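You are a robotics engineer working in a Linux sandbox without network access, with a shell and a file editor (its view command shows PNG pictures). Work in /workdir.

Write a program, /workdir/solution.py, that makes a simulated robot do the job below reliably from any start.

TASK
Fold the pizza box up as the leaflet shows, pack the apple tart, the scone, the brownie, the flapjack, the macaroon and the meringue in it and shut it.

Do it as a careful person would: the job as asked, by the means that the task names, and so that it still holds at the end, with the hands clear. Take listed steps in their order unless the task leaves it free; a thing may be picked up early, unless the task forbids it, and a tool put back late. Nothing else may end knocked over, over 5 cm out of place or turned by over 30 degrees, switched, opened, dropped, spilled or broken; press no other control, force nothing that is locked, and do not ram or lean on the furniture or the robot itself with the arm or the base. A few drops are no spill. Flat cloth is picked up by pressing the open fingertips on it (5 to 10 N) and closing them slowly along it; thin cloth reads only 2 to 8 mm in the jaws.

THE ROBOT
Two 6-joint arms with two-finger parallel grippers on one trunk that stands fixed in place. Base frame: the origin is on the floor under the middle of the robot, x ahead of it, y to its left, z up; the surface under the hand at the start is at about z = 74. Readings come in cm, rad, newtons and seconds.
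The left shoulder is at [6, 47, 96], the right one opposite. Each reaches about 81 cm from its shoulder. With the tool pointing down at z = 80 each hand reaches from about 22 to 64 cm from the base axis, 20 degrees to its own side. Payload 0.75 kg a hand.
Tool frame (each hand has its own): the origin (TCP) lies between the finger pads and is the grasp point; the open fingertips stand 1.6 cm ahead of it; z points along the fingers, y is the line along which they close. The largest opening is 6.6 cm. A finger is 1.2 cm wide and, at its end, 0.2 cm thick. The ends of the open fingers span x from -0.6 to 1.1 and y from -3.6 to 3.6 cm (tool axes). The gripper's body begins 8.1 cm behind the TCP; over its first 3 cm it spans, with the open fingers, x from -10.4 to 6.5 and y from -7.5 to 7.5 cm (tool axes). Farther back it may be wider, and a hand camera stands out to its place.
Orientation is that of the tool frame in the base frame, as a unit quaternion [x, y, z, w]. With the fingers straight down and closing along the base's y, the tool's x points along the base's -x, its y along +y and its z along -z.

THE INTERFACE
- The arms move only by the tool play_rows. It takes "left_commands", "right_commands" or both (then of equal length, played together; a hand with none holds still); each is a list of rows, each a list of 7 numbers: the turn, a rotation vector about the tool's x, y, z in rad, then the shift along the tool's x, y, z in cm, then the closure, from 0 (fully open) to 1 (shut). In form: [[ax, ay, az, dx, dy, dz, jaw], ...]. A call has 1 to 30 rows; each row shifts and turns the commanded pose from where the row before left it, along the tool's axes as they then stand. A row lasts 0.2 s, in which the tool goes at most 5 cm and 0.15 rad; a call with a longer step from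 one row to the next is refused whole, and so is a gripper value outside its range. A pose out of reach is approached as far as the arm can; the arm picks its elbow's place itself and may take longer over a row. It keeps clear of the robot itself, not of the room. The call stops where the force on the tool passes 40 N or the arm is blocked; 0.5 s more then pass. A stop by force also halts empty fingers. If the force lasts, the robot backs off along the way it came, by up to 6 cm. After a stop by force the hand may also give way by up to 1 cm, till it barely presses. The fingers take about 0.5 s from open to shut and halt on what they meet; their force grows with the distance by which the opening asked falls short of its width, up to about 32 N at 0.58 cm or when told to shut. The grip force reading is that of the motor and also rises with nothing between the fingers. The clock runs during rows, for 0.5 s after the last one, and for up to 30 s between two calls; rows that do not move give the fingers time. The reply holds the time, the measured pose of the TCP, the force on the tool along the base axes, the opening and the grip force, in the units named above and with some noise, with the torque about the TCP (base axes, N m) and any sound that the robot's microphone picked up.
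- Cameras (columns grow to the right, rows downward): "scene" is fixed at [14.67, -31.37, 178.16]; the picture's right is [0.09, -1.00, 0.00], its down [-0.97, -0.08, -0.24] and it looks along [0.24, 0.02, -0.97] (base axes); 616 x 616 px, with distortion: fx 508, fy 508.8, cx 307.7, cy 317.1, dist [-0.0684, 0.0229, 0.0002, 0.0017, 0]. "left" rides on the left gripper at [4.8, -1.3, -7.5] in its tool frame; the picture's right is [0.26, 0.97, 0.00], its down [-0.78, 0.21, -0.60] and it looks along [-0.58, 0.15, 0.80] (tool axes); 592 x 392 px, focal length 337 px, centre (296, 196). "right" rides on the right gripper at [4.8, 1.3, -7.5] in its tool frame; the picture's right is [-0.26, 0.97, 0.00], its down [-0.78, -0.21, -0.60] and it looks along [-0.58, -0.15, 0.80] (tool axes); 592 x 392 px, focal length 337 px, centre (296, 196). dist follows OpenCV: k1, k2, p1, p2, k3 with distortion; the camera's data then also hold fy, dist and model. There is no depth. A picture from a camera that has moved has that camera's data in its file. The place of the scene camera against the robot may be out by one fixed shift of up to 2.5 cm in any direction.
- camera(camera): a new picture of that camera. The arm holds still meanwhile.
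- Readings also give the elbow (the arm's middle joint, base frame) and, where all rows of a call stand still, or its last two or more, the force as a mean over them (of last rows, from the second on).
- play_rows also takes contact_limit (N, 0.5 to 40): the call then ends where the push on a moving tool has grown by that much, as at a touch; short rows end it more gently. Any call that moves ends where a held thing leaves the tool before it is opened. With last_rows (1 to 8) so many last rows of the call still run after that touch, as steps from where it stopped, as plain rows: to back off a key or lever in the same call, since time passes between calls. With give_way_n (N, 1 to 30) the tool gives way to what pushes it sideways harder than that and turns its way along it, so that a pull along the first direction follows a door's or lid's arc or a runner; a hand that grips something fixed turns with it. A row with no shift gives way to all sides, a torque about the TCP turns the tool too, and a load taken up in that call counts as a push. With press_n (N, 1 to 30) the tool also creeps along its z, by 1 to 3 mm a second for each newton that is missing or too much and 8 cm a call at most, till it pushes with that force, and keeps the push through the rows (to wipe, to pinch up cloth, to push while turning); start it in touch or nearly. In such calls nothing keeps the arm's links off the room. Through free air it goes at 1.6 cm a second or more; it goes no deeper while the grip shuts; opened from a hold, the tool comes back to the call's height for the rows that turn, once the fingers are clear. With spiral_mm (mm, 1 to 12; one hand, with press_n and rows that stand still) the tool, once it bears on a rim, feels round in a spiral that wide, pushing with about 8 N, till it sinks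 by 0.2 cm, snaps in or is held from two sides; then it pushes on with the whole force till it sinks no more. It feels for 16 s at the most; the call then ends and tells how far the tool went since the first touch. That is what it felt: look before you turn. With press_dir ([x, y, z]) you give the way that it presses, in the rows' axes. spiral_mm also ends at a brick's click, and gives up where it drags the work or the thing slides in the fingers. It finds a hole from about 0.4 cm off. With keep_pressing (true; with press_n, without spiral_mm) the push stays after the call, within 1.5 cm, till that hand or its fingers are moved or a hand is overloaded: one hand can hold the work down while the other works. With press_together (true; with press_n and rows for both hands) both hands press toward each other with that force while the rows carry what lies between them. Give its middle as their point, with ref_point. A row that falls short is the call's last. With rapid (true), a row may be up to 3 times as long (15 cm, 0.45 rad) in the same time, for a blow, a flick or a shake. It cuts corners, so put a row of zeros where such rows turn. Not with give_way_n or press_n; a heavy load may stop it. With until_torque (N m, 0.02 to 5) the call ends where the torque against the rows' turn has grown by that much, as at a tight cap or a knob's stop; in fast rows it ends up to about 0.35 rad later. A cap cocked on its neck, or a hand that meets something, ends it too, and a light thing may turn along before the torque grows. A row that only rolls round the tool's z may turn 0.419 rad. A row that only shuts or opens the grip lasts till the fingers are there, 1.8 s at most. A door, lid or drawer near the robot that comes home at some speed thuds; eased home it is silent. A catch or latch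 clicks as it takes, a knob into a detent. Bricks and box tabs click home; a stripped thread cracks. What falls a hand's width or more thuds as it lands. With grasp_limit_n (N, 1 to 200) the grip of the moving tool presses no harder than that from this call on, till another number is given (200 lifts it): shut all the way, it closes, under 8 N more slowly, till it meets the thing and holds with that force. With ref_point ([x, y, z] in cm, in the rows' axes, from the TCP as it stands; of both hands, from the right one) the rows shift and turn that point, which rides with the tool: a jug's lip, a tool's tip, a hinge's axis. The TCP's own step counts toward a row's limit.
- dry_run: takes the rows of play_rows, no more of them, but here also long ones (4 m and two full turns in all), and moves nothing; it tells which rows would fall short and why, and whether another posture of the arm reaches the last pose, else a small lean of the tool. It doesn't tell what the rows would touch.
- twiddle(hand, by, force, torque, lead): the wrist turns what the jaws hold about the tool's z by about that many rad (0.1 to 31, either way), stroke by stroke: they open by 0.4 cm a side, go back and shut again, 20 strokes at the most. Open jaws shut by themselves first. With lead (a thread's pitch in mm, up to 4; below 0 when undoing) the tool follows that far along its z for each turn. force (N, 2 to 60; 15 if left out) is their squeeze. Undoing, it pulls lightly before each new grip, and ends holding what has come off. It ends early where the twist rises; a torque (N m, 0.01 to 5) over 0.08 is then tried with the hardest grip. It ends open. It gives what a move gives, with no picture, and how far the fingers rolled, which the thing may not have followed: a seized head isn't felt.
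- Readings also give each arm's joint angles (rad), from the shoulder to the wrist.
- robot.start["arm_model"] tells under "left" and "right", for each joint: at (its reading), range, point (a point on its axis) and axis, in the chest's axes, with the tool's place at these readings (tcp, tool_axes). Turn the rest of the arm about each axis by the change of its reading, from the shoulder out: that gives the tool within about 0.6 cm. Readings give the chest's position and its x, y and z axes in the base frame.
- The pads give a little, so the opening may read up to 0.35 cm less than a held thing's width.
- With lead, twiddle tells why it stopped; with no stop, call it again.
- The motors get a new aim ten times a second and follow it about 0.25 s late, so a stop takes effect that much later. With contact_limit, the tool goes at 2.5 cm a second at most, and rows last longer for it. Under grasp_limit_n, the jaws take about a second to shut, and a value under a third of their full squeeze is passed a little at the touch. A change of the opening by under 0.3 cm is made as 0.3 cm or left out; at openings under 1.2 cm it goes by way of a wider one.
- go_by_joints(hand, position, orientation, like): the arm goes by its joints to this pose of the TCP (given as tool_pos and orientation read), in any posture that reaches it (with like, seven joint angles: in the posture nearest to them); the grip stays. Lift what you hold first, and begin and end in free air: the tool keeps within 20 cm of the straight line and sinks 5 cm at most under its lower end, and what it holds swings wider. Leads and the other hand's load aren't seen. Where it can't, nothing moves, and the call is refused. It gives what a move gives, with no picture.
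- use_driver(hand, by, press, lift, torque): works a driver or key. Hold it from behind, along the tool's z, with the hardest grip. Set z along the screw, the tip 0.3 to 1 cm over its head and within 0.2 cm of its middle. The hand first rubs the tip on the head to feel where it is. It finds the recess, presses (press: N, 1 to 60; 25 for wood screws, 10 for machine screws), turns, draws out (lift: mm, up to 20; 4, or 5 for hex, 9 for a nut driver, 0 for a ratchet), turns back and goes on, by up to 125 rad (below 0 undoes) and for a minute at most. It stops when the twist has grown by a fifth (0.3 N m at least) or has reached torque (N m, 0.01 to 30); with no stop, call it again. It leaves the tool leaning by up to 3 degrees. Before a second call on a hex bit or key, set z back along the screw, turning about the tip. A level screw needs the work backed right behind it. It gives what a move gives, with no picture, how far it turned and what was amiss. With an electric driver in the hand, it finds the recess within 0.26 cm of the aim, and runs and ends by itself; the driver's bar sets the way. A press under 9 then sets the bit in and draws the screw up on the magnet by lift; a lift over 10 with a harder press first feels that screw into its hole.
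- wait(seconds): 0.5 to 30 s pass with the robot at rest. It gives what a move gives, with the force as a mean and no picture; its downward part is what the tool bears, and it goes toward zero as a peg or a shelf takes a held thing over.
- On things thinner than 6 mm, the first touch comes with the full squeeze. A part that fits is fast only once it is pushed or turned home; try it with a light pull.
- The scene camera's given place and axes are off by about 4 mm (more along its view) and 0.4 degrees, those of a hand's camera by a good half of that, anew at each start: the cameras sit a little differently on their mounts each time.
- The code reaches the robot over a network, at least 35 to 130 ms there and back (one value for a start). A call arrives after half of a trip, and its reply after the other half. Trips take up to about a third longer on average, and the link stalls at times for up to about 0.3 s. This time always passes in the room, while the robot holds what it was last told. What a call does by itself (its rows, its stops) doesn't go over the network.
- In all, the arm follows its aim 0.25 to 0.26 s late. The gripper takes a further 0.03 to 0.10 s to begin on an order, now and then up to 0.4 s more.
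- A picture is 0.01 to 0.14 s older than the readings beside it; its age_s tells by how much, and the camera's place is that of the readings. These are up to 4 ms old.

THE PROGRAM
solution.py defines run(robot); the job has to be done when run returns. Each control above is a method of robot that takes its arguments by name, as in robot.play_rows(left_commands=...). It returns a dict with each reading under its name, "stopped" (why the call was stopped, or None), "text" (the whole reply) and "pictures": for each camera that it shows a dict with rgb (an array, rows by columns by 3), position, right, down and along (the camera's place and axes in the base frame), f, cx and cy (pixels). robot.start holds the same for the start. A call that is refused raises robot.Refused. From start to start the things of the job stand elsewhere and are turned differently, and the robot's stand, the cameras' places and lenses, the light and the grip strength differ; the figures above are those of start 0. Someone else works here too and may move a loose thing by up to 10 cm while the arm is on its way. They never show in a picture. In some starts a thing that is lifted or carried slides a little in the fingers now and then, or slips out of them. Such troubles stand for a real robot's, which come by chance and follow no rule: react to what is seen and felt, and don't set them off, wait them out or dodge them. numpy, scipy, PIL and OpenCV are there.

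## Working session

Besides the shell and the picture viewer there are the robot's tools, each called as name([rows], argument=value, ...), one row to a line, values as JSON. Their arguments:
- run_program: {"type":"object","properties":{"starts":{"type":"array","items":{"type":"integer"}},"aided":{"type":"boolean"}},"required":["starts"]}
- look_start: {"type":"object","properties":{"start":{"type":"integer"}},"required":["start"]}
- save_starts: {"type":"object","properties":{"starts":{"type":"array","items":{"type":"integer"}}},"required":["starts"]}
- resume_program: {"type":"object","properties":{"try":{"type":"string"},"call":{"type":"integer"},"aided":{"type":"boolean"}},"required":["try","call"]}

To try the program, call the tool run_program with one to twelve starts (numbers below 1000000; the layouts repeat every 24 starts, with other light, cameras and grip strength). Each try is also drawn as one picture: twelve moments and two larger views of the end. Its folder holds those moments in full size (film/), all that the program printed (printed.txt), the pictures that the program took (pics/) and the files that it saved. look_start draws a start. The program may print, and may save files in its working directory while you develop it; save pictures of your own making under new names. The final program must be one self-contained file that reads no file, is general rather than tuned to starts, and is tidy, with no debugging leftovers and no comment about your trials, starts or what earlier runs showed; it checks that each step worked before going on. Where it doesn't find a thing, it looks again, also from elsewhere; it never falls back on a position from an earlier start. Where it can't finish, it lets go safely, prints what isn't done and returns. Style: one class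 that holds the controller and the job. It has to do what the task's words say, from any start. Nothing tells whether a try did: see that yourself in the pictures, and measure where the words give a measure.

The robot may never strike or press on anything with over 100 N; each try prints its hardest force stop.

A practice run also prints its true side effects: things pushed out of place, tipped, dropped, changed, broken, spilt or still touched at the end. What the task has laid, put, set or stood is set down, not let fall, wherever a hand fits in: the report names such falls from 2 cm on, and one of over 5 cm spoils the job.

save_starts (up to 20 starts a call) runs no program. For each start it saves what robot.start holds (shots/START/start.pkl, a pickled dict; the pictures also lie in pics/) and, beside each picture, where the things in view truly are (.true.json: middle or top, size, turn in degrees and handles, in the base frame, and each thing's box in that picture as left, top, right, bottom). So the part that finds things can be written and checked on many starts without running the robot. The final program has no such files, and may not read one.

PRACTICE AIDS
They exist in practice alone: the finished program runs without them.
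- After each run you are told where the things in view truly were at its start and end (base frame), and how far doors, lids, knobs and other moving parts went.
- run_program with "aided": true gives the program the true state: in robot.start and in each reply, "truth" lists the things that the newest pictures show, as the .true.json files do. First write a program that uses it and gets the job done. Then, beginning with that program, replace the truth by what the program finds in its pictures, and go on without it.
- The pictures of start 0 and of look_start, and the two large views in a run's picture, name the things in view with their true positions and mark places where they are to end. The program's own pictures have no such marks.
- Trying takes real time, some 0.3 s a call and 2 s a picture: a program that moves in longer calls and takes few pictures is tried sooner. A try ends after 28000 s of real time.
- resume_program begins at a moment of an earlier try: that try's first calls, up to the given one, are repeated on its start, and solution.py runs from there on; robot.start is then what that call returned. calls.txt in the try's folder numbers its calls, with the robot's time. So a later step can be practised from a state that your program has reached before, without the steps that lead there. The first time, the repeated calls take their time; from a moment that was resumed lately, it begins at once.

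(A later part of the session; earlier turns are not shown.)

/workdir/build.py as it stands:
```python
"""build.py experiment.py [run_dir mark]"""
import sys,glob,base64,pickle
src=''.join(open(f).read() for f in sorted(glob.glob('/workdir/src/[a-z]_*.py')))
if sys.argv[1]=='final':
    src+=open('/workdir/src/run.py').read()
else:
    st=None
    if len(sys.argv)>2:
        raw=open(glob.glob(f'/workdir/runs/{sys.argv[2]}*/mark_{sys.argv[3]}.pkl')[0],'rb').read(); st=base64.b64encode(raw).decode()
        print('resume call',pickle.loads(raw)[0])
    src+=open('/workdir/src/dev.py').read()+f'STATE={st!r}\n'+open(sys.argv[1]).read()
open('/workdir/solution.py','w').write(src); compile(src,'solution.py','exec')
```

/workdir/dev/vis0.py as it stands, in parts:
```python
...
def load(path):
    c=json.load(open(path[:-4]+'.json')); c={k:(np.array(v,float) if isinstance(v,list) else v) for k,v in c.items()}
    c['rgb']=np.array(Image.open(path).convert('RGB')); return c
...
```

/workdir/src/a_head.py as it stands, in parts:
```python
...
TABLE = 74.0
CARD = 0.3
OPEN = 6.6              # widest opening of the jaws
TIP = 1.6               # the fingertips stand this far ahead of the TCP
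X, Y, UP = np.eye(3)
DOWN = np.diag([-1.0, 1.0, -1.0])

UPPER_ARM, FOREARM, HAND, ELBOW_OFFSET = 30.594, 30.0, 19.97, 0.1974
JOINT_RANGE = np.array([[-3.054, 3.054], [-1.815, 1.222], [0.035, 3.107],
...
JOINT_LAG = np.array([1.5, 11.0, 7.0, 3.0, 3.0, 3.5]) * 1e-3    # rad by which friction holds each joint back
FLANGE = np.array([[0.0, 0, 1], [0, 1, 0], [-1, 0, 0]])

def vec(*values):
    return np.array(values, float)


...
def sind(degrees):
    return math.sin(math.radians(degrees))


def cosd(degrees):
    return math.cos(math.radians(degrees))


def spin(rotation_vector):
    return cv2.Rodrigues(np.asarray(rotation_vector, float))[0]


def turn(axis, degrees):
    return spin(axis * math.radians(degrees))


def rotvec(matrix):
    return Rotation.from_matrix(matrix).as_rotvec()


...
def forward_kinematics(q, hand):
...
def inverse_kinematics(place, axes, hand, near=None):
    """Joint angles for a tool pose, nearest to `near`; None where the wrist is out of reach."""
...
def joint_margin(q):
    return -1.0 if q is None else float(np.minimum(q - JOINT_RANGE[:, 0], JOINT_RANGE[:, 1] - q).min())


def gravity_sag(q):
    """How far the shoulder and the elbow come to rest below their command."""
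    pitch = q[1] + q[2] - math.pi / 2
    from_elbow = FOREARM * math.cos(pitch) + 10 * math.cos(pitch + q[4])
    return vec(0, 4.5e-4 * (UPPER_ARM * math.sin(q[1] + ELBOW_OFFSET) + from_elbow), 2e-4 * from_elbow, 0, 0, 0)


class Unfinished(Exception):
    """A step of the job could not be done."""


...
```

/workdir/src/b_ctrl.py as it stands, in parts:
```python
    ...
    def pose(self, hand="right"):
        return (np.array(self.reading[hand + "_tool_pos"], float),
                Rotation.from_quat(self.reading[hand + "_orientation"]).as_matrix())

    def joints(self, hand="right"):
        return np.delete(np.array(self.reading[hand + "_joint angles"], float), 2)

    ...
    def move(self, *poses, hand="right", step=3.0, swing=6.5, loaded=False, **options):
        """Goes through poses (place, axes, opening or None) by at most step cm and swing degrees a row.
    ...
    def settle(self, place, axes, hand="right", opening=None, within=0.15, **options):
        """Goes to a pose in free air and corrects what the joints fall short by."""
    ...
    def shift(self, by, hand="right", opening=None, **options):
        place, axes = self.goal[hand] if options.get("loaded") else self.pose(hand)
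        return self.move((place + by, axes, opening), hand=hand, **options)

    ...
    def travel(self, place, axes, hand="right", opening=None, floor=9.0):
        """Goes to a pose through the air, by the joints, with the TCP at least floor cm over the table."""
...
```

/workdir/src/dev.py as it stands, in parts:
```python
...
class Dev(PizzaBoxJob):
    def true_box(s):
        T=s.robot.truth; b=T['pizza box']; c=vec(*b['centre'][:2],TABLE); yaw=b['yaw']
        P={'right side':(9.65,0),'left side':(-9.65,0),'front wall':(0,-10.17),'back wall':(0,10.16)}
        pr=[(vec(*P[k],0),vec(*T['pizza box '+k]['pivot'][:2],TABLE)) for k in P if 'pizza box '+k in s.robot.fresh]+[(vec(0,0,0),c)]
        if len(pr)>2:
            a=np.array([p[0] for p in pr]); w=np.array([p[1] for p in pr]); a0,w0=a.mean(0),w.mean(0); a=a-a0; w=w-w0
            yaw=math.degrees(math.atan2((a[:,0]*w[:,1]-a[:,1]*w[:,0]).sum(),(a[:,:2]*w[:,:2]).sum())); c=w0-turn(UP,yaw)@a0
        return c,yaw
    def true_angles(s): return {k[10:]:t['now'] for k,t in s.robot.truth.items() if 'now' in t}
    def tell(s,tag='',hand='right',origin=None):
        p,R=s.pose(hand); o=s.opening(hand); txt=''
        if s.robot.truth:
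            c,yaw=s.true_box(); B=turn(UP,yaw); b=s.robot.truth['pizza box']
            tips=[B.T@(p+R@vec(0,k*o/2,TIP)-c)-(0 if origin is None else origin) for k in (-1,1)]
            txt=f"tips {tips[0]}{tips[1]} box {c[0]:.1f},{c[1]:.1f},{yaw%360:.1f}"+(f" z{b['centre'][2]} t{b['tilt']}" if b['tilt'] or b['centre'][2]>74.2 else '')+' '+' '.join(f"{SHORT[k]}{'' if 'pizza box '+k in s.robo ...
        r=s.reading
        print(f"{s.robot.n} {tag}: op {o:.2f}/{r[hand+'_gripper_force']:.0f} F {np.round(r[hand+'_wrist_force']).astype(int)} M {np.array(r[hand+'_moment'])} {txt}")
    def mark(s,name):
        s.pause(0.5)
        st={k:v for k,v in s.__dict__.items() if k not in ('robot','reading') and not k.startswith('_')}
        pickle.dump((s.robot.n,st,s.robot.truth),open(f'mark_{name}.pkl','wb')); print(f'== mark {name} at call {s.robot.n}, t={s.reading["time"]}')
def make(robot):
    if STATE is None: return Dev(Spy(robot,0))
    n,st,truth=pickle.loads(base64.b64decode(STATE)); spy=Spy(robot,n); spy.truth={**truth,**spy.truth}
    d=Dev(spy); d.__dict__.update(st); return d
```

```bash
cd /workdir; cat > tmp/H.py <<'EOF'
exec(open('/workdir/src/a_head.py').read()+'    pass\n')
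np.set_printoptions(precision=2,suppress=True,linewidth=200)
def straddle(n,sign,lean):
    y=sign*n; z=-UP; return turn(n,lean)@np.column_stack([np.cross(y,z),y,z])
EOF
cat > tmp/t.py <<'EOF'
exec(open('/workdir/tmp/H.py').read())
def chk(name,h,n,r,tilts):
    ax=np.cross(n,UP); out=[]
    for sign in (1,-1):
        for lean in (-30,-20,-10,0,10,20,30):
            R0=straddle(n,sign,lean); q=None; m=9; s=9; sw=0
            for t in tilts:
                T=turn(ax,t); R=T@R0; p=h+T@(UP*r)-TIP*R[:,2]
                q2=inverse_kinematics(p,R,'right',q)
                if q2 is None: m=-1; break
                if q is not None: sw=max(sw,np.abs(q2-q).max())
                q=q2; m=min(m,joint_margin(q)); s=min(s,abs(q[4]))
            out.append(f'{sign:+d}/{lean:+d}:{m:.2f},{s:.2f}')
    print(name,' '.join(out))
for cx,cy in ((42,-44),(44,-40),(42,-32)):
    print(cx,cy)
    c=vec(cx,cy,74)
    for nm,h,n in (('near',vec(-9.65,0,0),-X),('far',vec(9.65,0,0),X),('nearwing',vec(-9.24,-26,0),-X),('farwing',vec(9.24,-26,0),X),('flap',vec(0,-34.6,0),-Y),('inner',vec(0,15.5,0),Y)):
        chk(nm,c+h,n,2.3,np.arange(-3,63,3))
EOF
python3 tmp/t.py
```

```text
42 -44
near +1/-30:0.28,0.71 +1/-20:0.29,0.56 +1/-10:0.29,0.45 +1/+0:0.28,0.43 +1/+10:0.28,0.51 +1/+20:0.27,0.64 +1/+30:0.26,0.80 -1/-30:0.28,0.71 -1/-20:0.29,0.56 -1/-10:0.29,0.45 -1/+0:0.28,0.43 -1/+10:0.28,0.51 -1/+20:0.27,0.64 -1/+30:0.26,0.80
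far +1/-30:-1.18,0.72 +1/-20:-1.35,0.50 +1/-10:-1.51,0.28 +1/+0:-1.65,0.05 +1/+10:0.15,0.19 +1/+20:0.50,0.41 +1/+30:0.49,0.63 -1/-30:0.46,0.72 -1/-20:0.51,0.50 -1/-10:0.40,0.28 -1/+0:0.04,0.05 -1/+10:-1.54,0.19 -1/+20:-1.41,0.41 -1/+30:-1.26,0.63
nearwing +1/-30:-0.03,1.17 +1/-20:0.03,0.98 +1/-10:0.08,0.79 +1/+0:0.14,0.60 +1/+10:0.19,0.45 +1/+20:0.23,0.39 +1/+30:0.26,0.47 -1/-30:-0.03,1.17 -1/-20:0.03,0.98 -1/-10:0.08,0.79 -1/+0:0.14,0.60 -1/+10:0.19,0.45 -1/+20:0.23,0.39 -1/+30:0.26,0.47
farwing +1/-30:-1.34,0.35 +1/-20:-1.50,0.12 +1/-10:0.46,0.13 +1/+0:0.42,0.36 +1/+10:0.36,0.59 +1/+20:0.27,0.82 +1/+30:0.16,1.05 -1/-30:0.09,0.35 -1/-20:-0.26,0.12 -1/-10:-1.61,0.13 -1/+0:-1.37,0.36 -1/+10:-1.13,0.59 -1/+20:-0.92,0.82 -1/+30:-0.76,1.05
flap +1/-30:-0.68,1.34 +1/-20:-0.80,1.10 +1/-10:-0.96,0.86 +1/+0:-1.16,0.62 +1/+10:-1.41,0.36 +1/+20:-1.66,0.11 +1/+30:-0.62,0.15 -1/-30:0.17,1.34 -1/-20:0.31,1.10 -1/-10:0.39,0.86 -1/+0:0.45,0.62 -1/+10:0.49,0.36 -1/+20:0.50,0.11 -1/+30:-1.45,0.15
inner +1/-30:-1.40,0.15 +1/-20:0.52,0.13 +1/-10:0.50,0.39 +1/+0:0.47,0.65 +1/+10:0.41,0.89 +1/+20:0.34,1.13 +1/+30:0.25,1.36 -1/-30:-1.07,0.15 -1/-20:-1.69,0.13 -1/-10:-1.44,0.39 -1/+0:-1.23,0.65 -1/+10:-1.06,0.89 -1/+20:-0.93,1.13 -1/+30:-0.83,1.36
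44 -40
near +1/-30:0.25,0.67 +1/-20:0.25,0.54 +1/-10:0.24,0.46 +1/+0:0.23,0.48 +1/+10:0.21,0.58 +1/+20:0.20,0.72 +1/+30:0.18,0.88 -1/-30:0.25,0.67 -1/-20:0.25,0.54 -1/-10:0.24,0.46 -1/+0:0.23,0.48 -1/+10:0.21,0.58 -1/+20:0.20,0.72 -1/+30:0.18,0.88
far +1/-30:-1.05,0.78 +1/-20:-1.24,0.56 +1/-10:-1.43,0.34 +1/+0:-1.61,0.11 +1/+10:0.00,0.13 +1/+20:0.36,0.36 +1/+30:0.45,0.58 -1/-30:0.36,0.78 -1/-20:0.43,0.56 -1/-10:0.47,0.34 -1/+0:0.19,0.11 -1/+10:-1.55,0.13 -1/+20:-1.40,0.36 -1/+30:-1.25,0.58
nearwing +1/-30:-0.00,1.11 +1/-20:0.04,0.93 +1/-10:0.09,0.75 +1/+0:0.13,0.58 +1/+10:0.17,0.46 +1/+20:0.21,0.44 +1/+30:0.23,0.53 -1/-30:-0.00,1.11 -1/-20:0.04,0.93 -1/-10:0.09,0.75 -1/+0:0.13,0.58 -1/+10:0.17,0.46 -1/+20:0.21,0.44 -1/+30:0.23,0.53
farwing +1/-30:-1.31,0.41 +1/-20:-1.46,0.18 +1/-10:0.28,0.06 +1/+0:0.41,0.29 +1/+10:0.36,0.53 +1/+20:0.28,0.75 +1/+30:0.18,0.98 -1/-30:0.26,0.41 -1/-20:-0.09,0.18 -1/-10:-1.66,0.06 -1/+0:-1.43,0.29 -1/+10:-1.19,0.53 -1/+20:-0.98,0.75 -1/+30:-0.80,0.98
flap +1/-30:-0.68,1.39 +1/-20:-0.80,1.15 +1/-10:-0.94,0.91 +1/+0:-1.13,0.66 +1/+10:-1.36,0.41 +1/+20:-1.62,0.15 +1/+30:-0.79,0.11 -1/-30:0.19,1.39 -1/-20:0.29,1.15 -1/-10:0.37,0.91 -1/+0:0.43,0.66 -1/+10:0.48,0.41 -1/+20:0.49,0.15 -1/+30:-1.48,0.11
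inner +1/-30:-1.46,0.11 +1/-20:0.50,0.16 +1/-10:0.48,0.42 +1/+0:0.44,0.68 +1/+10:0.38,0.92 +1/+20:0.30,1.16 +1/+30:0.20,1.40 -1/-30:-0.95,0.11 -1/-20:-1.62,0.16 -1/-10:-1.38,0.42 -1/+0:-1.16,0.68 -1/+10:-0.98,0.92 -1/+20:-0.85,1.16 -1/+30:-0.74,1.40
42 -32
near +1/-30:0.29,0.55 +1/-20:0.28,0.43 +1/-10:0.26,0.41 +1/+0:0.23,0.51 +1/+10:0.20,0.66 +1/+20:0.17,0.83 +1/+30:0.14,1.01 -1/-30:0.29,0.55 -1/-20:0.28,0.43 -1/-10:0.26,0.41 -1/+0:0.23,0.51 -1/+10:0.20,0.66 -1/+20:0.17,0.83 -1/+30:0.14,1.01
far +1/-30:-0.93,0.91 +1/-20:-1.11,0.69 +1/-10:-1.32,0.46 +1/+0:-1.54,0.23 +1/+10:0.52,0.02 +1/+20:0.03,0.24 +1/+30:0.37,0.47 -1/-30:0.32,0.91 -1/-20:0.40,0.69 -1/-10:0.46,0.46 -1/+0:0.50,0.23 -1/+10:0.52,0.02 -1/+20:-1.45,0.24 -1/+30:-1.32,0.47
nearwing +1/-30:0.18,0.94 +1/-20:0.20,0.77 +1/-10:0.23,0.61 +1/+0:0.25,0.48 +1/+10:0.27,0.42 +1/+20:0.28,0.47 +1/+30:0.29,0.60 -1/-30:0.18,0.94 -1/-20:0.20,0.77 -1/-10:0.23,0.61 -1/+0:0.25,0.48 -1/+10:0.27,0.42 -1/+20:0.28,0.47 -1/+30:0.29,0.60
farwing +1/-30:-1.32,0.52 +1/-20:-1.44,0.30 +1/-10:-1.57,0.07 +1/+0:0.37,0.17 +1/+10:0.51,0.40 +1/+20:0.46,0.62 +1/+30:0.39,0.84 -1/-30:0.49,0.52 -1/-20:0.18,0.30 -1/-10:-0.18,0.07 -1/+0:-1.60,0.17 -1/+10:-1.41,0.40 -1/+20:-1.21,0.62 -1/+30:-1.03,0.84
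flap +1/-30:-0.82,1.35 +1/-20:-0.92,1.12 +1/-10:-1.06,0.89 +1/+0:-1.23,0.64 +1/+10:-1.45,0.39 +1/+20:-1.69,0.12 +1/+30:-1.03,0.15 -1/-30:0.25,1.35 -1/-20:0.34,1.12 -1/-10:0.41,0.89 -1/+0:0.47,0.64 -1/+10:0.51,0.39 -1/+20:0.52,0.12 -1/+30:-1.40,0.15
inner +1/-30:-1.45,0.15 +1/-20:0.50,0.11 +1/-10:0.49,0.37 +1/+0:0.45,0.62 +1/+10:0.39,0.86 +1/+20:0.31,1.10 +1/+30:0.20,1.34 -1/-30:-0.65,0.15 -1/-20:-1.66,0.11 -1/-10:-1.41,0.37 -1/+0:-1.17,0.62 -1/+10:-0.97,0.86 -1/+20:-0.82,1.10 -1/+30:-0.69,1.34
```

```bash
cd /workdir; cat > tmp/e.py <<'EOF'
def run(robot):
    d=make(robot); log=[]
    def rec(tag):
        q=d.joints(); log.append((tag,inverse_kinematics(*d.command['right'],'right',q),inverse_kinematics(*d.pose(),'right',q),d.reading['right_wrist_force'],d.reading['right_moment'],d.drag['right'].copy())); d.tell(tag)
    for p,R in ((vec(32,-30,0),DOWN),(vec(52,-40,0),turn(UP,90)@DOWN),(vec(42,-60,0),turn(X,25)@DOWN),(vec(36,-40,0),turn(Y,35)@turn(UP,90)@DOWN)):
        p=p+UP*(TABLE+.3)-TIP*R[:,2]
        d.travel(p+UP*2,R,opening=0); d.settle(p+UP,R); rec('free')
        for dz in (0,.3,.6,.9):
            d.move((p-UP*dz,R,None),loaded=True,step=.5); rec(f'dz{dz}')
        for v in (X,-X,Y,-Y):
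            d.move((p-UP*.9+v*.3,R,None),loaded=True,step=.5); rec(f'side')
        d.shift(UP*4,loaded=True)
    pickle.dump(log,open('log.pkl','wb'))
    # self levelling
    for tilt in (-4,4):
        R=turn(Y,tilt)@turn(UP,90)@DOWN; p=vec(42,-35,TABLE+.3+TIP+.4)
        d.travel(p+UP*2,R,opening=OPEN); d.settle(p+UP*.3,R)
        d.reading=d.robot.play_rows(right_commands=[[0,0,0,0,0,0,0]]*12,press_n=12,give_way_n=3); d.tell('level'); print(np.degrees(rotvec(d.pose()[1]@(turn(UP,90)@DOWN).T)), d.reading['text'][:200].replace('\n',' | '))
        d.shift(UP*3)
EOF
python3 build.py tmp/e.py
```

```text
(no output)
```

run_program(starts=[4], aided=true)

```text
start 4: the program ran to its end; ended at 67 s after 54 calls; force stops 1, the hardest at 43 N; side effects: none; picture: runs/018_start4/film.png
truly, at the start (base frame, cm): pizza box middle [44.1, -36.4, 74.1], turned -171.0 degrees; apple tart middle [49.2, -2.2, 74.9], turned -101.0 degrees; pizza box inside top [44.2, -36.6, 74.3], turned -171.0 degrees; scone middle [34.9, -7.3, 75.2], turned -42.0 degrees; brownie middle [47.3, 7.9, 75.0], turned -105.0 degrees; flapjack middle [48.0, -9.4, 74.9], turned -4.0 degrees; macaroon middle [56.3, 8.9, 75.2], turned -53.0 degrees; meringue middle [56.4, -3.6, 75.2], turned -103.0 degrees; pizza box right front ear middle [30.2, -25.7, 74.1], turned to -0.0 degrees (shut 90.0, open 0.0); pizza box wall top middle [41.8, -21.1, 74.1], turned to -0.0 degrees (shut 90.0, open 0.0); pizza box front wall middle [42.2, -23.9, 74.1], turned to -0.0 degrees (shut 90.0, open 0.0); pizza box inner wall middle [41.3, -18.3, 74.1], turned to 0.0 degrees (shut 90.0, open 0.0); pizza box right side middle [32.1, -38.3, 74.1], turned to 0.0 degrees (shut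 90.0, open 0.0); pizza box left front ear middle [54.2, -22.0, 74.1], turned to -0.0 degrees (shut 90.0, open 0.0); pizza box left side middle [56.2, -34.6, 74.1], turned to 0.0 degrees (shut 90.0, open 0.0); pizza box right back ear middle [34.1, -50.8, 74.1], turned to 0.0 degrees (shut 90.0, open 0.0)
truly, at the end (base frame, cm): pizza box middle [44.6, -36.5, 74.2], turned -171.0 degrees; apple tart middle [49.2, -2.2, 74.9], turned -101.0 degrees; pizza box inside top [44.7, -36.6, 74.3], turned -171.0 degrees; scone middle [34.9, -7.3, 75.2], turned -42.0 degrees; brownie middle [47.3, 7.9, 75.0], turned -105.0 degrees; flapjack middle [48.0, -9.4, 74.9], turned -4.0 degrees; macaroon middle [56.3, 8.9, 75.2], turned -53.0 degrees; meringue middle [56.4, -3.6, 75.2], turned -103.0 degrees; pizza box right side middle [32.6, -38.3, 74.2], turned to 0.0 degrees (shut 90.0, open 0.0); pizza box front wall middle [42.7, -24.0, 74.2], turned to 0.0 degrees (shut 90.0, open 0.0); pizza box wall top middle [42.3, -21.1, 74.2], turned to -0.0 degrees (shut 90.0, open 0.0); pizza box right front ear middle [30.7, -25.8, 74.2], turned to 0.2 degrees (shut 90.0, open 0.0); pizza box left side middle [56.7, -34.6, 74.2], turned to 0.0 degrees (shut 90.0, open 0.0); pizza box back wall middle [46.6, -49.0, 74.1], turned to -0.0 degrees (shut 90.0, open 0.0); pizza box inner wall middle [41.8, -18.4, 74.2], turned to -0.0 degrees (shut 90.0, open 0.0); pizza box right back ear middle [34.6, -50.8, 74.2], turned to 0.0 degrees (shut 90.0, open 0.0)
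truly, parts that move: pizza box right front ear turns from 90 (shut) to 0 (open) degrees: -0 at the start, -0 to 0.2 on the way, 0.2 at the end; pizza box wall top turns from 90 (shut) to 0 (open) degrees: -0 at the start, -0 to -0 on the way, -0 at the end; pizza box front wall turns from 90 (shut) to 0 (open) degrees: -0 at the start, -0 to -0 on the way, 0 at the end; pizza box inner wall turns from 90 (shut) to 0 (open) degrees: 0 at the start, 0 to 0 on the way, -0 at the end; pizza box right side turns from 90 (shut) to 0 (open) degrees: 0 at the start, 0 to 0 on the way, 0 at the end; pizza box left front ear turns from 90 (shut) to 0 (open) degrees: -0 at the start, -0 to -0 on the way, 0 at the end; pizza box left side turns from 90 (shut) to 0 (open) degrees: 0 at the start, 0 to 0 on the way, 0 at the end; pizza box right back ear turns from 90 (shut) to 0 (open) degrees: 0 at the start, 0 to 0 on the way, 0 at the end
 6.14 22.87  0.4 ] box 44.4,-36.4,188.8 
29 dz0.6: op 0.00/0 F [-11   3  21] M [0.07 0.21 0.08] tips [ 6.1  22.88  0.37][ 6.1  22.88  0.37] box 44.4,-36.4,188.8 
30 dz0.9: op 0.00/0 F [-15   4  28] M [0.22 0.4  0.12] tips [ 6.09 22.9   0.35][ 6.09 22.9   0.35] box 44.4,-36.4,188.8 
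31 side: op 0.00/0 F [-16   5  30] M [0.12 0.29 0.02] tips [ 6.06 22.93  0.35][ 6.06 22.93  0.35] box 44.6,-36.5,188.6 
32 side: op 0.00/0 F [-2  0 16] M [0.18 0.27 0.08] tips [ 6.15 22.86  0.38][ 6.15 22.86  0.38] box 44.7,-36.5,188.9 
33 side: op 0.00/0 F [-10   2  16] M [0.11 0.19 0.06] tips [ 6.15 22.86  0.39][ 6.15 22.86  0.39] box 44.7,-36.5,188.9 
34 side: op 0.00/0 F [-10   5  23] M [ 0.14  0.17 -0.1 ] tips [ 6.14 22.88  0.36][ 6.14 22.88  0.36] box 44.7,-36.5,188.9 
37 free: op 0.00/0 F [-1  0  1] M [-0.02  0.08 -0.02] tips [9.14 2.18 1.25][9.14 2.18 1.25] box 44.7,-36.5,188.9 
38 dz0: op 0.00/0 F [-2 -2  9] M [-0.05  0.13  0.03] tips [9.17 2.19 0.53][9.17 2.19 0.53] box 44.7,-36.5,188.9 
39 dz0.3: op 0.00/0 F [-5 -3 15] M [-0.1   0.14  0.01] tips [9.14 2.2  0.49][9.14 2.2  0.49] box 44.7,-36.5,188.9 
40 dz0.6: op 0.00/0 F [-7 -1 23] M [-0.16  0.14  0.03] tips [9.12 2.26 0.46][9.12 2.26 0.46] box 44.7,-36.5,188.8 
41 dz0.9: op 0.00/0 F [-6 -4 28] M [-0.23  0.31  0.  ] tips [9.11 2.27 0.45][9.11 2.27 0.45] box 44.7,-36.5,188.8 
42 side: op 0.00/0 F [-10  -2  28] M [-0.1   0.25 -0.02] tips [9.09 2.27 0.45][9.09 2.27 0.45] box 44.7,-36.5,188.8 
43 side: op 0.00/0 F [ 0 -1 19] M [-0.16  0.28  0.05] tips [9.11 2.26 0.47][9.11 2.26 0.47] box 44.7,-36.5,188.8 
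44 side: op 0.00/0 F [-7 -5 28] M [-0.13  0.21  0.08] tips [9.09 2.27 0.45][9.09 2.27 0.45] box 44.7,-36.5,188.8 
45 side: op 0.00/0 F [-2  0 26] M [-0.17  0.38  0.01] tips [9.09 2.27 0.45][9.09 2.27 0.45] box 44.7,-36.5,188.8 
49 level: op 6.55/0 F [-3 -1  8] M [-0.02  0.12 -0.02] tips [-0.7  -1.38  0.52][ 5.78 -2.37  0.34] box 44.6,-36.5,188.8 
[-0.41 -1.54  0.16] time: 59.9 | left_tool_pos: [34.44, 7.42, 100.82] | left_orientation: [0.003, 1.0, 0.008, -0.005] | left_wrist_force: [-0.9, 2.4, -1.1] | left_mean force: [-0.94, 1.35, -0.56] | left_moment: [-0.06, -0.02, -0.0
53 level: op 6.52/0 F [-2  0 14] M [-0.08 -0.36  0.  ] tips [-0.8  -1.26  0.25][ 5.62 -2.34  0.56] box 44.6,-36.5,188.8 
[-0.81  2.75 -0.65] time: 66.3 | left_tool_pos: [34.46, 7.4, 100.86] | left_orientation: [0.003, 1.0, 0.007, -0.005] | left_wrist_force: [-0.9, 1.1, -0.2] | left_mean force: [-1.15, 1.42, -0.79] | left_moment: [-0.06, -0.03, 0.0] |
```

```bash
cd /workdir; cut -c1-110 runs/018_start4/printed.txt | head -24; cat > tmp/t.py <<'EOF'
exec(open('/workdir/tmp/H.py').read())
import pickle
L=pickle.load(open('runs/018_start4/log.pkl','rb'))
def jac(q):
    p,R=forward_kinematics(q,'right'); J=[]
    for j in range(6):
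        e=np.zeros(6); e[j]=1e-5; p2,R2=forward_kinematics(q+e,'right'); J.append(np.r_[(p2-p)/100,rotvec(R2@R.T)]/1e-5)
    return np.array(J)
T=np.array([jac(l[2])@np.r_[l[3],l[4]] for l in L]); E=np.array([l[2]-l[1]-gravity_sag(l[2]) for l in L])
for j in range(6):
    c=np.polyfit(T[:,j],E[:,j],1); print(j,'compliance mrad/Nm',c[0]*1e3,'bias',c[1]*1e3,'res',np.std(E[:,j]-np.polyval(c,T[:,j]))*1e3,'range',T[:,j].min(),T[:,j].max())
EOF
python3 tmp/t.py
```

```text
2 free: op 0.00/26 F [2 1 1] M [-0.05  0.06  0.01] tips [11.   -8.21  1.29][11.   -8.21  1.29] box 44.1,-36.4,
3 dz0: op 0.00/26 F [0 0 6] M [-0.08  0.12  0.04] tips [11.   -8.22  0.27][11.   -8.22  0.27] box 44.1,-36.4,1
4 dz0.3: op 0.00/26 F [-4 -3 19] M [-0.13  0.26  0.04] tips [10.98 -8.22  0.26][10.98 -8.22  0.26] box 44.1,-3
5 dz0.6: op 0.00/26 F [-7 -4 29] M [-0.13  0.37  0.03] tips [10.97 -8.2   0.25][10.97 -8.2   0.25] box 44.1,-3
  [6] STOP stopped in row 1 (right hand): the force on the tool passed its limit at 43 N (the readings are fro
6 dz0.9: op 0.00/0 F [-1 -1  0] M [ 0.03 -0.1   0.  ] tips [10.95 -8.28  0.28][10.95 -8.28  0.28] box 44.2,-36
7 side: op 0.07/2 F [-16  -8  32] M [-0.08  0.35  0.  ] tips [10.86 -8.28  0.25][10.85 -8.34  0.25] box 44.2,-
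8 side: op 0.07/2 F [-2 -3 16] M [-0.11  0.31  0.  ] tips [10.88 -8.27  0.27][10.87 -8.34  0.27] box 44.2,-36.
9 side: op 0.07/3 F [-12 -10  31] M [-0.08  0.33  0.03] tips [10.86 -8.28  0.26][10.85 -8.35  0.26] box 44.2,-
10 side: op 0.07/2 F [-5 -2 17] M [-0.08  0.31 -0.04] tips [10.89 -8.28  0.26][10.88 -8.35  0.26] box 44.2,-36
15 free: op 0.00/0 F [-2  0 -2] M [ 0.   -0.11 -0.05] tips [-7.33  4.6   1.35][-7.33  4.6   1.35] box 44.2,-36
16 dz0: op 0.00/0 F [-3 -1  2] M [ 0.    0.09 -0.03] tips [-7.46  4.62  0.57][-7.46  4.62  0.57] box 44.2,-36.
17 dz0.3: op 0.00/0 F [-2  0  2] M [ 0.02  0.08 -0.01] tips [-7.6   4.58  0.4 ][-7.6   4.58  0.4 ] box 44.2,-3
18 dz0.6: op 0.00/0 F [-6  0  7] M [-0.02  0.13 -0.05] tips [-7.58  4.61  0.3 ][-7.58  4.61  0.3 ] box 44.2,-3
19 dz0.9: op 0.00/0 F [-8 -1 12] M [-0.11  0.16 -0.05] tips [-7.57  4.63  0.29][-7.57  4.63  0.29] box 44.2,-3
20 side: op 0.00/0 F [-11  -2  16] M [-0.12  0.07 -0.07] tips [-7.62  4.59  0.27][-7.62  4.59  0.27] box 44.4,
21 side: op 0.00/0 F [8 1 4] M [-0.01  0.07  0.04] tips [-7.56  4.58  0.29][-7.56  4.58  0.29] box 44.5,-36.4,
22 side: op 0.00/0 F [-7 -1 11] M [-0.09 -0.04 -0.05] tips [-7.56  4.59  0.28][-7.56  4.59  0.28] box 44.5,-36
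23 side: op 0.00/0 F [ 0  0 12] M [-0.15  0.13 -0.03] tips [-7.57  4.59  0.28][-7.57  4.59  0.28] box 44.5,-36
26 free: op 0.00/0 F [ 0 -1  2] M [0.04 0.07 0.04] tips [ 5.99 22.9   1.28][ 5.99 22.9   1.28] box 44.4,-36.4,
27 dz0: op 0.00/0 F [-5  1  8] M [0.04 0.1  0.09] tips [ 6.16 22.82  0.44][ 6.16 22.82  0.44] box 44.4,-36.4,1
28 dz0.3: op 0.00/0 F [-8  3 16] M [0.04 0.18 0.09] tips [ 6.14 22.87  0.4 ][ 6.14 22.87  0.4 ] box 44.4,-36.4
29 dz0.6: op 0.00/0 F [-11   3  21] M [0.07 0.21 0.08] tips [ 6.1  22.88  0.37][ 6.1  22.88  0.37] box 44.4,-3
30 dz0.9: op 0.00/0 F [-15   4  28] M [0.22 0.4  0.12] tips [ 6.09 22.9   0.35][ 6.09 22.9   0.35] box 44.4,-3
0 compliance mrad/Nm 11.69220338344852 bias 0.3246460196044846 res 3.2907896602338687 range -0.8758478945968561 0.4611278030177399
1 compliance mrad/Nm 3.1157985931491834 bias -7.9005242840227 res 7.528962314700487 range -7.6490302234324155 1.1870759947088092
2 compliance mrad/Nm 5.880392099585203 bias -4.091830309725004 res 5.7057878336306 range -4.018088247178579 3.783765243435414
3 compliance mrad/Nm 13.225492484098464 bias 0.821158279234397 res 3.6240425419387505 range -0.5614886721459424 0.4693099378323451
4 compliance mrad/Nm 4.674148105992021 bias 5.676345921632616 res 6.526277436281236 range -1.5031570553455023 5.188940255489855
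5 compliance mrad/Nm 31.74207770928063 bias 2.6720563015176992 res 5.955946614951664 range -0.03976105443305571 0.1639900338550436
```

```bash
cd /workdir; python3 - <<'EOF'
s=open('src/a_head.py').read()
s=s.replace('''FLANGE =''','''JOINT_GIVE = np.array([10.0, 3.2, 5.9, 12.0, 6.0, 15.0]) * 1e-3  # rad by which each yields to 1 N m
FLANGE =''')
s=s.replace('''class Unfinished''','''def joint_loads(q, hand):
    """Torque on each joint (N m) with which the fingertips press down by 1 N."""
    def height(angles):
        place, axes = forward_kinematics(angles, hand)
        return (place[2] + TIP * axes[2, 2]) / 100

    return vec(*((height(q) - height(q + 1e-4 * one)) / 1e-4 for one in np.eye(6)))


def aim(place, axes, opening=None, press=0.0):
    """A waypoint: the pose of the TCP, the opening (None keeps it) and the push on the table in N."""
    return place, axes, opening, press


class Unfinished''')
open('src/a_head.py','w').write(s)
EOF
cat > src/b_ctrl.py <<'EOF'

    # ---------------------------------------------------------------- the arms

    def start_arms(self):
        self.reading = self.robot.start
        self.closure = {"left": 0.0, "right": 0.0}
        self.drag = {hand: np.zeros(6) for hand in self.closure}     # which way each joint last moved
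        self.goal, self.command = {}, {}
        for hand in self.closure:
            self.rebase(hand)

    def pose(self, hand="right"):
        return (np.array(self.reading[hand + "_tool_pos"], float),
                Rotation.from_quat(self.reading[hand + "_orientation"]).as_matrix())

    def joints(self, hand="right"):
        return np.delete(np.array(self.reading[hand + "_joint angles"], float), 2)

    def opening(self, hand="right"):
        return self.reading[hand + "_opening"]

    def force(self, hand="right"):
        return np.array(self.reading[hand + "_wrist_force"], float)

    def solve(self, place, axes, hand, near=None):
        q = inverse_kinematics(place, axes, hand, near)
        if q is None:
            raise Unfinished("a place is out of the arm's reach")
        return q

    def command_for(self, q, hand):
        """The pose to command so that the soft joints come to rest at q."""
        return forward_kinematics(q - gravity_sag(q) + JOINT_LAG * self.drag[hand], hand)

    def rebase(self, hand):
        """Takes a free hand's measured pose as the start of its next move."""
        q = inverse_kinematics(*self.pose(hand), hand, self.joints(hand))
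        self.goal[hand] = (*self.pose(hand), 0.0)
        self.command[hand] = self.command_for(self.joints(hand) if q is None else q, hand)

    def move(self, *waypoints, hand="right", step=3.0, swing=6.5, loaded=False, **options):
        """Goes through the waypoints by at most step cm and swing degrees a row; tells whether nothing stopped it.

        A loaded hand goes on from where it was told to be, a free one from where it is."""
        if not loaded:
            self.rebase(hand)
        (place, axes, press), sent, closure = self.goal[hand], self.command[hand], self.closure[hand]
        q = self.solve(place, axes, hand, self.joints(hand))
        strained = q + JOINT_GIVE * joint_loads(q, hand) * press
        rows, states = [], []
        for to_place, to_axes, opening, to_press in waypoints:
            to_closure = closure if opening is None else float(np.clip(1 - opening / OPEN, 0, 1))
            twist = rotvec(axes.T @ to_axes)
            count = math.ceil(max(np.linalg.norm(to_place - place) / step, math.degrees(np.linalg.norm(twist)) / swing,
                                  abs(to_press - press) / 8, 0.5) - 1e-6)
            for part in np.arange(1, count + 1) / count:
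                goal = place + (to_place - place) * part, axes @ spin(twist * part), press + (to_press - press) * part
                q, before = self.solve(*goal[:2], hand, q), strained
                strained = q + JOINT_GIVE * joint_loads(q, hand) * goal[2] if goal[2] else q
                self.drag[hand] = np.clip(self.drag[hand] + (strained - before) / 0.003, -1, 1)
                command, jaw = self.command_for(strained, hand), closure + (to_closure - closure) * part
                roll, way = rotvec(sent[1].T @ command[1]), command[0] - sent[0]
                pieces = math.ceil(max(np.linalg.norm(roll) / 0.148, np.linalg.norm(way) / 4.9, 1))
                for _ in range(pieces):
                    rows.append([float(v) for v in (*(roll / pieces), *(sent[1].T @ way / pieces), jaw)])
                    sent = sent[0] + way / pieces, sent[1] @ spin(roll / pieces)
                    states.append((goal, sent, jaw, self.drag[hand]))
            place, axes, press, closure = to_place, to_axes, to_press, to_closure
        for first in range(0, len(rows), 30):
            batch = rows[first:first + 30]
            self.reading = self.robot.play_rows(**{hand + "_commands": batch}, **options)
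            self.goal[hand], self.command[hand], self.closure[hand], self.drag[hand] = states[first + len(batch) - 1]
            if self.reading["stopped"] or "out of reach" in self.reading["text"]:
                self.goal[hand], self.command[hand] = (*self.pose(hand), 0.0), self.pose(hand)
                if self.closure[hand] < 1:
                    self.closure[hand] = float(np.clip(1 - self.opening(hand) / OPEN, 0, 1))
                return False
        return True

    def settle(self, place, axes, hand="right", opening=None, within=0.15, **options):
        """Goes to a pose in free air and corrects what the joints fall short by."""
        for _ in range(3):
            self.move(aim(place, axes, opening), hand=hand, **options)
            now, now_axes = self.pose(hand)
            tips = now + TIP * now_axes[:, 2] - place - TIP * axes[:, 2]
            if np.linalg.norm(tips) < within and np.linalg.norm(rotvec(now_axes.T @ axes)) < 0.015:
                return

    def shift(self, by, hand="right", opening=None, **options):
        place, axes = self.goal[hand][:2] if options.get("loaded") else self.pose(hand)
        return self.move(aim(place + by, axes, opening), hand=hand, **options)

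    def grip(self, opening, hand="right", **options):
        place, axes, press = self.goal[hand]
        return self.move(aim(place, axes, opening, press), hand=hand, loaded=True, **options)

    def pause(self, seconds):
        self.reading = self.robot.wait(seconds=seconds)

    def travel(self, place, axes, hand="right", opening=None, floor=9.5):
        """Goes to a pose through the air, by the joints, with the TCP at least floor cm over the table."""
        now, now_axes = self.pose(hand)
        start, end = (vec(*p[:2], max(p[2], TABLE + floor)) for p in (now, place))
        first, last = self.solve(start, now_axes, hand, self.joints(hand)), self.solve(end, axes, hand)
        way = [aim(start, now_axes)] if start[2] > now[2] + 0.1 else []
        count = math.ceil(max(np.abs(last - first).max() / 0.11, np.linalg.norm(end - start) / 3.5, 1))
        for part in np.arange(1, count + 1) / count:
            on_way, way_axes = forward_kinematics(first + (last - first) * part, hand)
            on_way[2] = max(on_way[2], TABLE + floor)
            way.append(aim(on_way, way_axes, opening))
        if end[2] > place[2]:
            way.append(aim(place, axes, opening))
        return self.move(*way, hand=hand, step=4.0, swing=7.5)
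EOF
cat > src/c_job.py <<'EOF'

    def __init__(self, robot):
        self.robot = robot
        self.start_arms()

    # ---------------------------------------------------------------- folding

    def at(self, x, y, z=0.0):
        return self.centre + turn(UP, self.yaw) @ vec(x, y, z)

    def crease(self, name):
        """A point of a flap's crease on the table, the way out along the flat flap, and the flap's width."""
        x, y, out, width = FLAPS[name]
        return self.at(x, y), turn(UP, self.yaw + out) @ X, width

    def stance(self, hinge, out, rolls):
        """The hand's axes across a crease that keep the joints well off their limits through these rolls.

        Also tells which finger is the outer one, and where the tip's lowest corner lies."""
        axis, best = np.cross(out, UP), None
        for lean in (0, 8, -8, 16, -16, 24, -24):
            for outer in (1, -1):
                axes = turn(out, lean) @ np.column_stack([np.cross(UP, outer * out), outer * out, -UP])
                q, worst = None, 0.25
                for roll in rolls:
                    rolled = turn(axis, roll) @ axes
                    q = inverse_kinematics(hinge - 3 * rolled[:, 2], rolled, "right", q)
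                    worst = min(worst, joint_margin(q), -1 if q is None else abs(q[4]) - 0.08)
                    if q is None:
                        break
                score = worst - abs(lean) * 1e-3
                if best is None or score > best[0]:
                    best = score, axes, outer, 0.6 * abs(sind(lean))
        return best[1:]

    def finger_aim(self, tip, axes, finger, opening, press=0.0, closing=None):
        """The waypoint that puts one fingertip at tip."""
        return aim(tip - axes @ vec(0, finger * opening / 2, TIP), axes, opening if closing is None else closing, press)

    def straddle(self, name, angle, rolls):
        """Stands one fingertip just inside a crease and the other beyond the flap's edge.

        Returns a function that gives waypoints about the inner tip, and the opening that meets the edge."""
        hinge, out, width = self.crease(name)
        axes, outer, heel = self.stance(hinge, out, rolls)
        axis, inset = np.cross(out, UP), 0.75
        reach = inset + width * cosd(angle) + CARD / 2 * sind(angle)

        def anchored(roll, opening, press=0.0, height=0.0, closing=None, slide=0.0):
            rolled = turn(axis, roll)
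            tip = hinge - out * (inset - slide) + UP * (CARD + height) + rolled @ UP * heel
            return self.finger_aim(tip, rolled @ axes, -outer, opening, press, closing)

        level, wide = (-2.8 if angle < 4 else 0.0), min(OPEN, reach + 1.0)
        above = anchored(level, wide, height=width * sind(angle) + 0.7)
        self.travel(above[0] + UP, above[1], opening=wide)
        self.settle(*above[:2])
        self.tell('above', origin=vec(*FLAPS[name][:2], 0))
        self.move(anchored(level, wide, height=0.4), anchored(level, wide, press=5), step=0.8)
        self.tell('down', origin=vec(*FLAPS[name][:2], 0))
        return anchored, level, reach

    def prise(self, name, angle):
        """Lifts a flat or low flap by pinching its edge and rolling the hand, which leaves it standing higher."""
        roll = 20 if angle < 4 else 46
        anchored, level, reach = self.straddle(name, angle, range(-3, roll, 6))
        o = vec(*FLAPS[name][:2], 0)
        self.move(anchored(level, reach + 0.1, 5), anchored(level, reach + 0.1, 20), loaded=True, step=0.2)
        self.tell('near', origin=o)
        self.move(anchored(level, reach, 20, closing=0), loaded=True, grasp_limit_n=15)
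        self.tell('pinch', origin=o)
        held = min(self.opening(), reach)
        self.move(*(anchored(r, held - 0.012 * max(r, 0), 20, closing=0) for r in np.linspace(level, roll, 12)[1:]), loaded=True)
        self.tell('rolled', origin=o)
        self.pause(4)
        self.tell('held', origin=o)
        wide = min(OPEN, reach + 0.8)
        self.move(anchored(roll, wide, 8), anchored(roll / 2, wide, 4), anchored(0, wide, height=5), loaded=True, grasp_limit_n=200, step=1.5)
        self.tell('off', origin=o)

    def raise_flap(self, name, angle, to=122):
        """Closes the jaws on a half-raised flap, which stands it up, and bends it on inward."""
        anchored, level, reach = self.straddle(name, angle, range(-3, to - 80, 6))
        o = vec(*FLAPS[name][:2], 0)
        self.move(anchored(0, reach, 10), *(anchored(0, w, 10, slide=0.55 * (1 - w / reach)) for w in np.linspace(reach, 0.4, 10)[1:]), loaded=True, grasp_limit_n=200)
        self.tell('closed', origin=o)
        self.move(anchored(0, 0.3, 8, closing=0, slide=0.55), *(anchored(r, 0.3, 8, closing=0, slide=0.55) for r in np.linspace(0, to - 85, 8)[1:]), loaded=True)
        self.tell('rolled', origin=o)
        self.pause(8)
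        self.tell('held', origin=o)
        self.move(anchored(0, 0.3, 6, closing=0, slide=0.55), *(anchored(0, w, 4, slide=0.55) for w in (1, 2, 3, 3.5)), anchored(0, 3.5, height=6, slide=0.3), loaded=True)
        self.tell('off', origin=o)

    def bend(self, name, angle, to, hold=10):
        """Takes a standing flap by its faces and turns it about its crease."""
        hinge, out, width = self.crease(name)
        axes, outer, heel = self.stance(hinge, out, range(-12, int(to) - 82, 6))
        axis, hinge, o = np.cross(out, UP), hinge + UP * CARD / 2, vec(*FLAPS[name][:2], 0)

        def holding(fold, opening, radius=width - 2.4):
            rolled = turn(axis, fold - 90)
            return self.finger_aim(hinge + rolled @ UP * (radius + heel), rolled @ axes, 0, opening)

        first = max(angle, 78)
        above = holding(first, 4, width + 1)
        self.travel(*above[:2], opening=4)
        self.move(holding(first, 4), step=1.5)
        self.settle(*holding(first, 4)[:2], within=0.25)
        self.tell('astride', origin=o)
        self.grip(0, grasp_limit_n=200)
        self.tell('gripped', origin=o)
        self.move(*(holding(fold, 0) for fold in np.linspace(first, to, 14)[1:]), loaded=True)
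        self.tell('bent', origin=o)
        self.pause(hold)
        self.tell('held', origin=o)
        rest = 0.68 * (to - 14)
        self.move(*(holding(fold, 0) for fold in np.linspace(to, rest, 12)[1:]), loaded=True)
        self.tell('back', origin=o)
        self.move(holding(rest, 3), holding(rest, 3), holding(rest, 3, width + 1.5), loaded=True, step=1.5)
        self.tell('off', origin=o)

    def slide_blank(self, to):
        """Slides the flat blank by pressing both fingertips on it."""
        for _ in range(3):
            self.observe()
            way = vec(*to, TABLE) - self.centre
            if np.linalg.norm(way) < 1.5:
                return
            place = self.at(0, 0, CARD + TIP)
            self.travel(place + UP * 1.5, DOWN, opening=2)
            self.move(aim(place, DOWN, press=12), step=0.7)
            self.move(aim(place + way, DOWN, press=12), aim(place + way, DOWN), aim(place + way + 3 * UP, DOWN), loaded=True, step=1.2)
            self.tell('slid')
EOF
python3 - <<'EOF'
s=open('/workdir/src/a_head.py').read()
s=s.replace('''UPPER_ARM, FOREARM''','''FLAPS = {"right side": (9.65, 0, 0, 5.0), "left side": (-9.65, 0, 180, 5.0),
         "right lid wing": (9.24, 26.5, 0, 4.0), "left lid wing": (-9.24, 26.5, 180, 4.0),
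         "lid flap": (0, 34.6, 90, 4.0), "inner wall": (0, -15.17, -90, 5.55)}

UPPER_ARM, FOREARM''',1)
open('/workdir/src/a_head.py','w').write(s)
s=open('/workdir/src/dev.py').read()
s=s.replace("    def true_angles","    def observe(s):\n        s.centre,s.yaw=s.true_box(); s.angles=s.true_angles()\n    def true_angles")
open('/workdir/src/dev.py','w').write(s)
EOF
cat > tmp/e.py <<'EOF'
def stand(d,name,target=90):
    for k in range(7):
        d.observe(); a=d.angles[name]; print('--',name,a)
        if a<27: d.prise(name,a)
        elif a<62: d.raise_flap(name,a)
        elif a<target-3: d.bend(name,a,target/.68+14+5)
        else: break
def run(robot):
    d=make(robot)
    d.travel(vec(22,-78,104),turn(UP,-60)@DOWN); d.robot.camera(camera='scene')
    d.slide_blank((42.5,-43)); d.mark('slid')
    stand(d,'right side'); d.mark('right')
EOF
python3 build.py tmp/e.py
```

```text
(no output)
```

run_program(starts=[9], aided=true)

```text
start 9: the program ran to its end; ended at 168 s after 75 calls; force stops 2, the hardest at 40 N; side effects: none; picture: runs/019_start9/film.png
truly, at the start (base frame, cm): pizza box middle [51.5, -33.4, 74.1], turned 176.0 degrees; apple tart middle [40.4, 6.2, 74.9], turned -104.0 degrees; pizza box inside top [51.5, -33.5, 74.3], turned 176.0 degrees; scone middle [38.5, -1.5, 75.2], turned -29.0 degrees; brownie middle [49.2, 6.7, 75.0], turned -88.0 degrees; flapjack middle [49.5, 0.7, 74.9], turned -17.0 degrees; macaroon middle [58.0, 3.3, 75.2], turned -73.0 degrees; meringue middle [53.5, -8.6, 75.2], turned -98.0 degrees; folded green t-shirt middle [45.6, 86.1, 77.0], turned -89.0 degrees; folded blue t-shirt middle [46.1, 86.6, 75.0], turned -91.0 degrees; pizza box right front ear middle [40.2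, -19.8, 74.1], turned to -0.0 degrees (shut 90.0, open 0.0); pizza box right side middle [39.4, -32.6, 74.1], turned to 0.0 degrees (shut 90.0, open 0.0); pizza box wall top middle [52.6, -17.9, 74.1], turned to -0.0 degrees (shut 90.0, open 0.0); pizza box inner wall middle [52.7, -15.1, 74.1], turned to 0.0 degrees (shut 90.0, open 0.0); pizza box front wall middle [52.4, -20.7, 74.1], turned to -0.0 degrees (shut 90.0, open 0.0); pizza box right back ear middle [38.6, -45.2, 74.1], turned to 0.0 degrees (shut 90.0, open 0.0)
truly, at the end (base frame, cm): pizza box middle [47.5, -42.0, 74.2], turned 178.0 degrees; apple tart middle [40.4, 6.2, 74.9], turned -104.0 degrees; pizza box inside top [47.5, -42.1, 74.3], turned 178.0 degrees; scone middle [38.5, -1.5, 75.2], turned -29.0 degrees; brownie middle [49.2, 6.7, 75.0], turned -88.0 degrees; flapjack middle [49.5, 0.7, 74.9], turned -17.0 degrees; macaroon middle [58.0, 3.3, 75.2], turned -73.0 degrees; meringue middle [53.5, -8.6, 75.2], turned -98.0 degrees; pizza box right side middle [37.5, -41.6, 76.6], turned to 82.6 degrees (shut 90.0, open 0.0); pizza box right back ear middle [37.0, -54.3, 76.6], turned to -1.1 degrees (shut 90.0, open 0.0); pizza box right front ear middle [37.9, -28.9, 76.6], turned to -1.1 degrees (shut 90.0, open 0.0); pizza box back wall middle [47.1, -54.6, 74.2], turned to -0.0 degrees (shut 90.0, open 0.0); pizza box front wall middle [47.9, -29.3, 74.2], turned to 0.6 degrees (shut 90.0, open 0.0); pizza box wall top middle [48.0, -26.5, 74.2], turned to 0.0 degrees (shut 90.0, open 0.0); pizza box inner wall middle [48.1, -23.7, 74.2], turned to 0.0 degrees (shut 90.0, open 0.0); pizza box left side middle [59.6, -42.4, 74.2], turned to 1.3 degrees (shut 90.0, open 0.0)
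truly, parts that move: pizza box right front ear turns from 90 (shut) to 0 (open) degrees: -0 at the start, -8.7 to 0.2 on the way, -1.1 at the end; pizza box right side turns from 90 (shut) to 0 (open) degrees: 0 at the start, 0 to 138.8 on the way, 82.6 at the end; pizza box wall top turns from 90 (shut) to 0 (open) degrees: -0 at the start, -0 to -0 on the way, 0 at the end; pizza box inner wall turns from 90 (shut) to 0 (open) degrees: 0 at the start, 0 to 0 on the way, 0 at the end; pizza box front wall turns from 90 (shut) to 0 (open) degrees: -0 at the start, -0 to 0.8 on the way, 0.6 at the end; pizza box right back ear turns from 90 (shut) to 0 (open) degrees: 0 at the start, -8.7 to 0.5 on the way, -1.1 at the end; pizza box right lid wing turns from 90 (shut) to 0 (open) degrees: 0 at the start, 0 to 0.3 on the way, 0.3 at the end; pizza box lid flap turns from 90 (shut) to 0 (open) degrees: 0 at the start, 0 to 0 on the way, 0 at the end
-1 10] M [ 0.   -0.11  0.01] tips [-0.58  0.12  0.33][5.78 0.12 0.39] box 46.8,-41.9,175.5 Rs=17
53 near: op 5.60/0 F [-2 -1 29] M [-0.1  -0.7   0.01] tips [-0.57  0.1   0.32][5.03 0.09 0.38] box 46.7,-41.9,175.5 Rs=17
54 pinch: op 5.21/13 F [-2  0 23] M [-0.1  -0.65 -0.04] tips [-0.52  0.11  0.32][4.69 0.1  0.34] box 46.7,-41.9,175.5 Rs=17
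55 rolled: op 4.40/14 F [-10   0  20] M [ 0.07 -0.16 -0.09] tips [ 0.02 -0.1   0.31][ 3.   -0.07  3.55] box 46.8,-41.9,175.5 Rs=66
56 held: op 4.40/13 F [-11   0  20] M [-0.02 -0.09 -0.03] tips [ 0.03 -0.11  0.31][ 3.   -0.08  3.55] box 46.9,-41.8,175.7 Rs=66
57 off: op 6.41/0 F [ 3  0 -2] M [ 0.02  0.06 -0.06] tips [-0.65  0.04  5.36][5.76 0.03 5.36] box 47.1,-41.9,175.5 Rs=36
-- right side 35.9
61 above: op 5.91/0 F [ 2  1 -1] M [ 0.    0.06 -0.04] tips [-0.98  0.02  4.09][4.93 0.01 4.05] box 47.1,-41.9,175.5 Rs=36
62 down: op 5.82/0 F [-3 -1 20] M [-0.04 -0.42 -0.05] tips [-0.62  0.24  0.3 ][5.2  0.21 0.3 ] box 47.1,-41.9,175.5 Rs=36
  [63] STOP stopped in row 10 (right hand): the held thing left the tool; the commanded pose is now the measured one
63 closed: op 0.36/2 F [-2  0  8] M [ 0.01 -0.18 -0.02] tips [-0.1   0.13  0.31][0.26 0.13 0.31] box 46.8,-41.8,175.8 Rs=84
64 rolled: op 0.98/32 F [-8  0 11] M [-0.17 -2.08  0.03] tips [-0.11 -0.14  0.48][ 0.7  -0.15  1.04] box 48.1,-41.7,176.2 z74.3 t1 Rs=109
65 held: op 0.25/32 F [2 0 4] M [-0.17 -0.7   0.06] tips [-0.14 -0.13  0.54][ 0.06 -0.13  0.68] box 48.1,-41.7,176.4 z74.3 t1 Rs=118
66 off: op 3.53/0 F [ 1  0 -2] M [-0.04  0.    0.04] tips [-0.25 -0.16  6.79][ 3.28 -0.2   6.73] box 47.6,-41.8,176.2 Rs=69
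-- right side 68.6
69 astride: op 4.03/0 F [-1  1 -1] M [-0.02 -0.03 -0.03] tips [-1.41 -0.05  3.22][ 2.54 -0.04  2.39] box 47.6,-41.8,176.2 Rs=69
70 gripped: op 0.20/32 F [ 0  0 -1] M [ 0.18 -0.02 -0.1 ] tips [ 0.35 -0.08  2.97][ 0.54 -0.08  2.93] box 47.7,-41.7,177.0 Rs=77
71 bent: op 0.28/32 F [-16   1  28] M [-1.69 -3.96 -0.62] tips [-2.5  -0.65  3.08][-2.35 -0.64  3.32] box 48.6,-42.2,177.8 z74.9 t4 Rfe=-8 Rs=139 Rbe=-8 Ls=4
72 held: op 0.28/32 F [-12   2  26] M [-1.59 -3.6  -0.39] tips [-2.53 -0.7   3.06][-2.38 -0.69  3.3 ] box 48.7,-42.2,177.8 z74.9 t4 Rfe=-9 Rs=139 Rbe=-9 Ls=4
73 back: op 0.17/32 F [ 3 -2  1] M [-0.28  0.05  0.04] tips [-0.52 -0.28  3.07][-0.35 -0.29  3.08] box 47.5,-42.0,178.0 Rs=94
74 off: op 2.97/0 F [-1 -1 -1] M [-0.04 -0.12 -0.05] tips [-2.11 -0.25  6.73][ 0.85 -0.36  6.9 ] box 47.5,-42.0,178.0 Rs=83
== mark right at call 75, t=168.4
```

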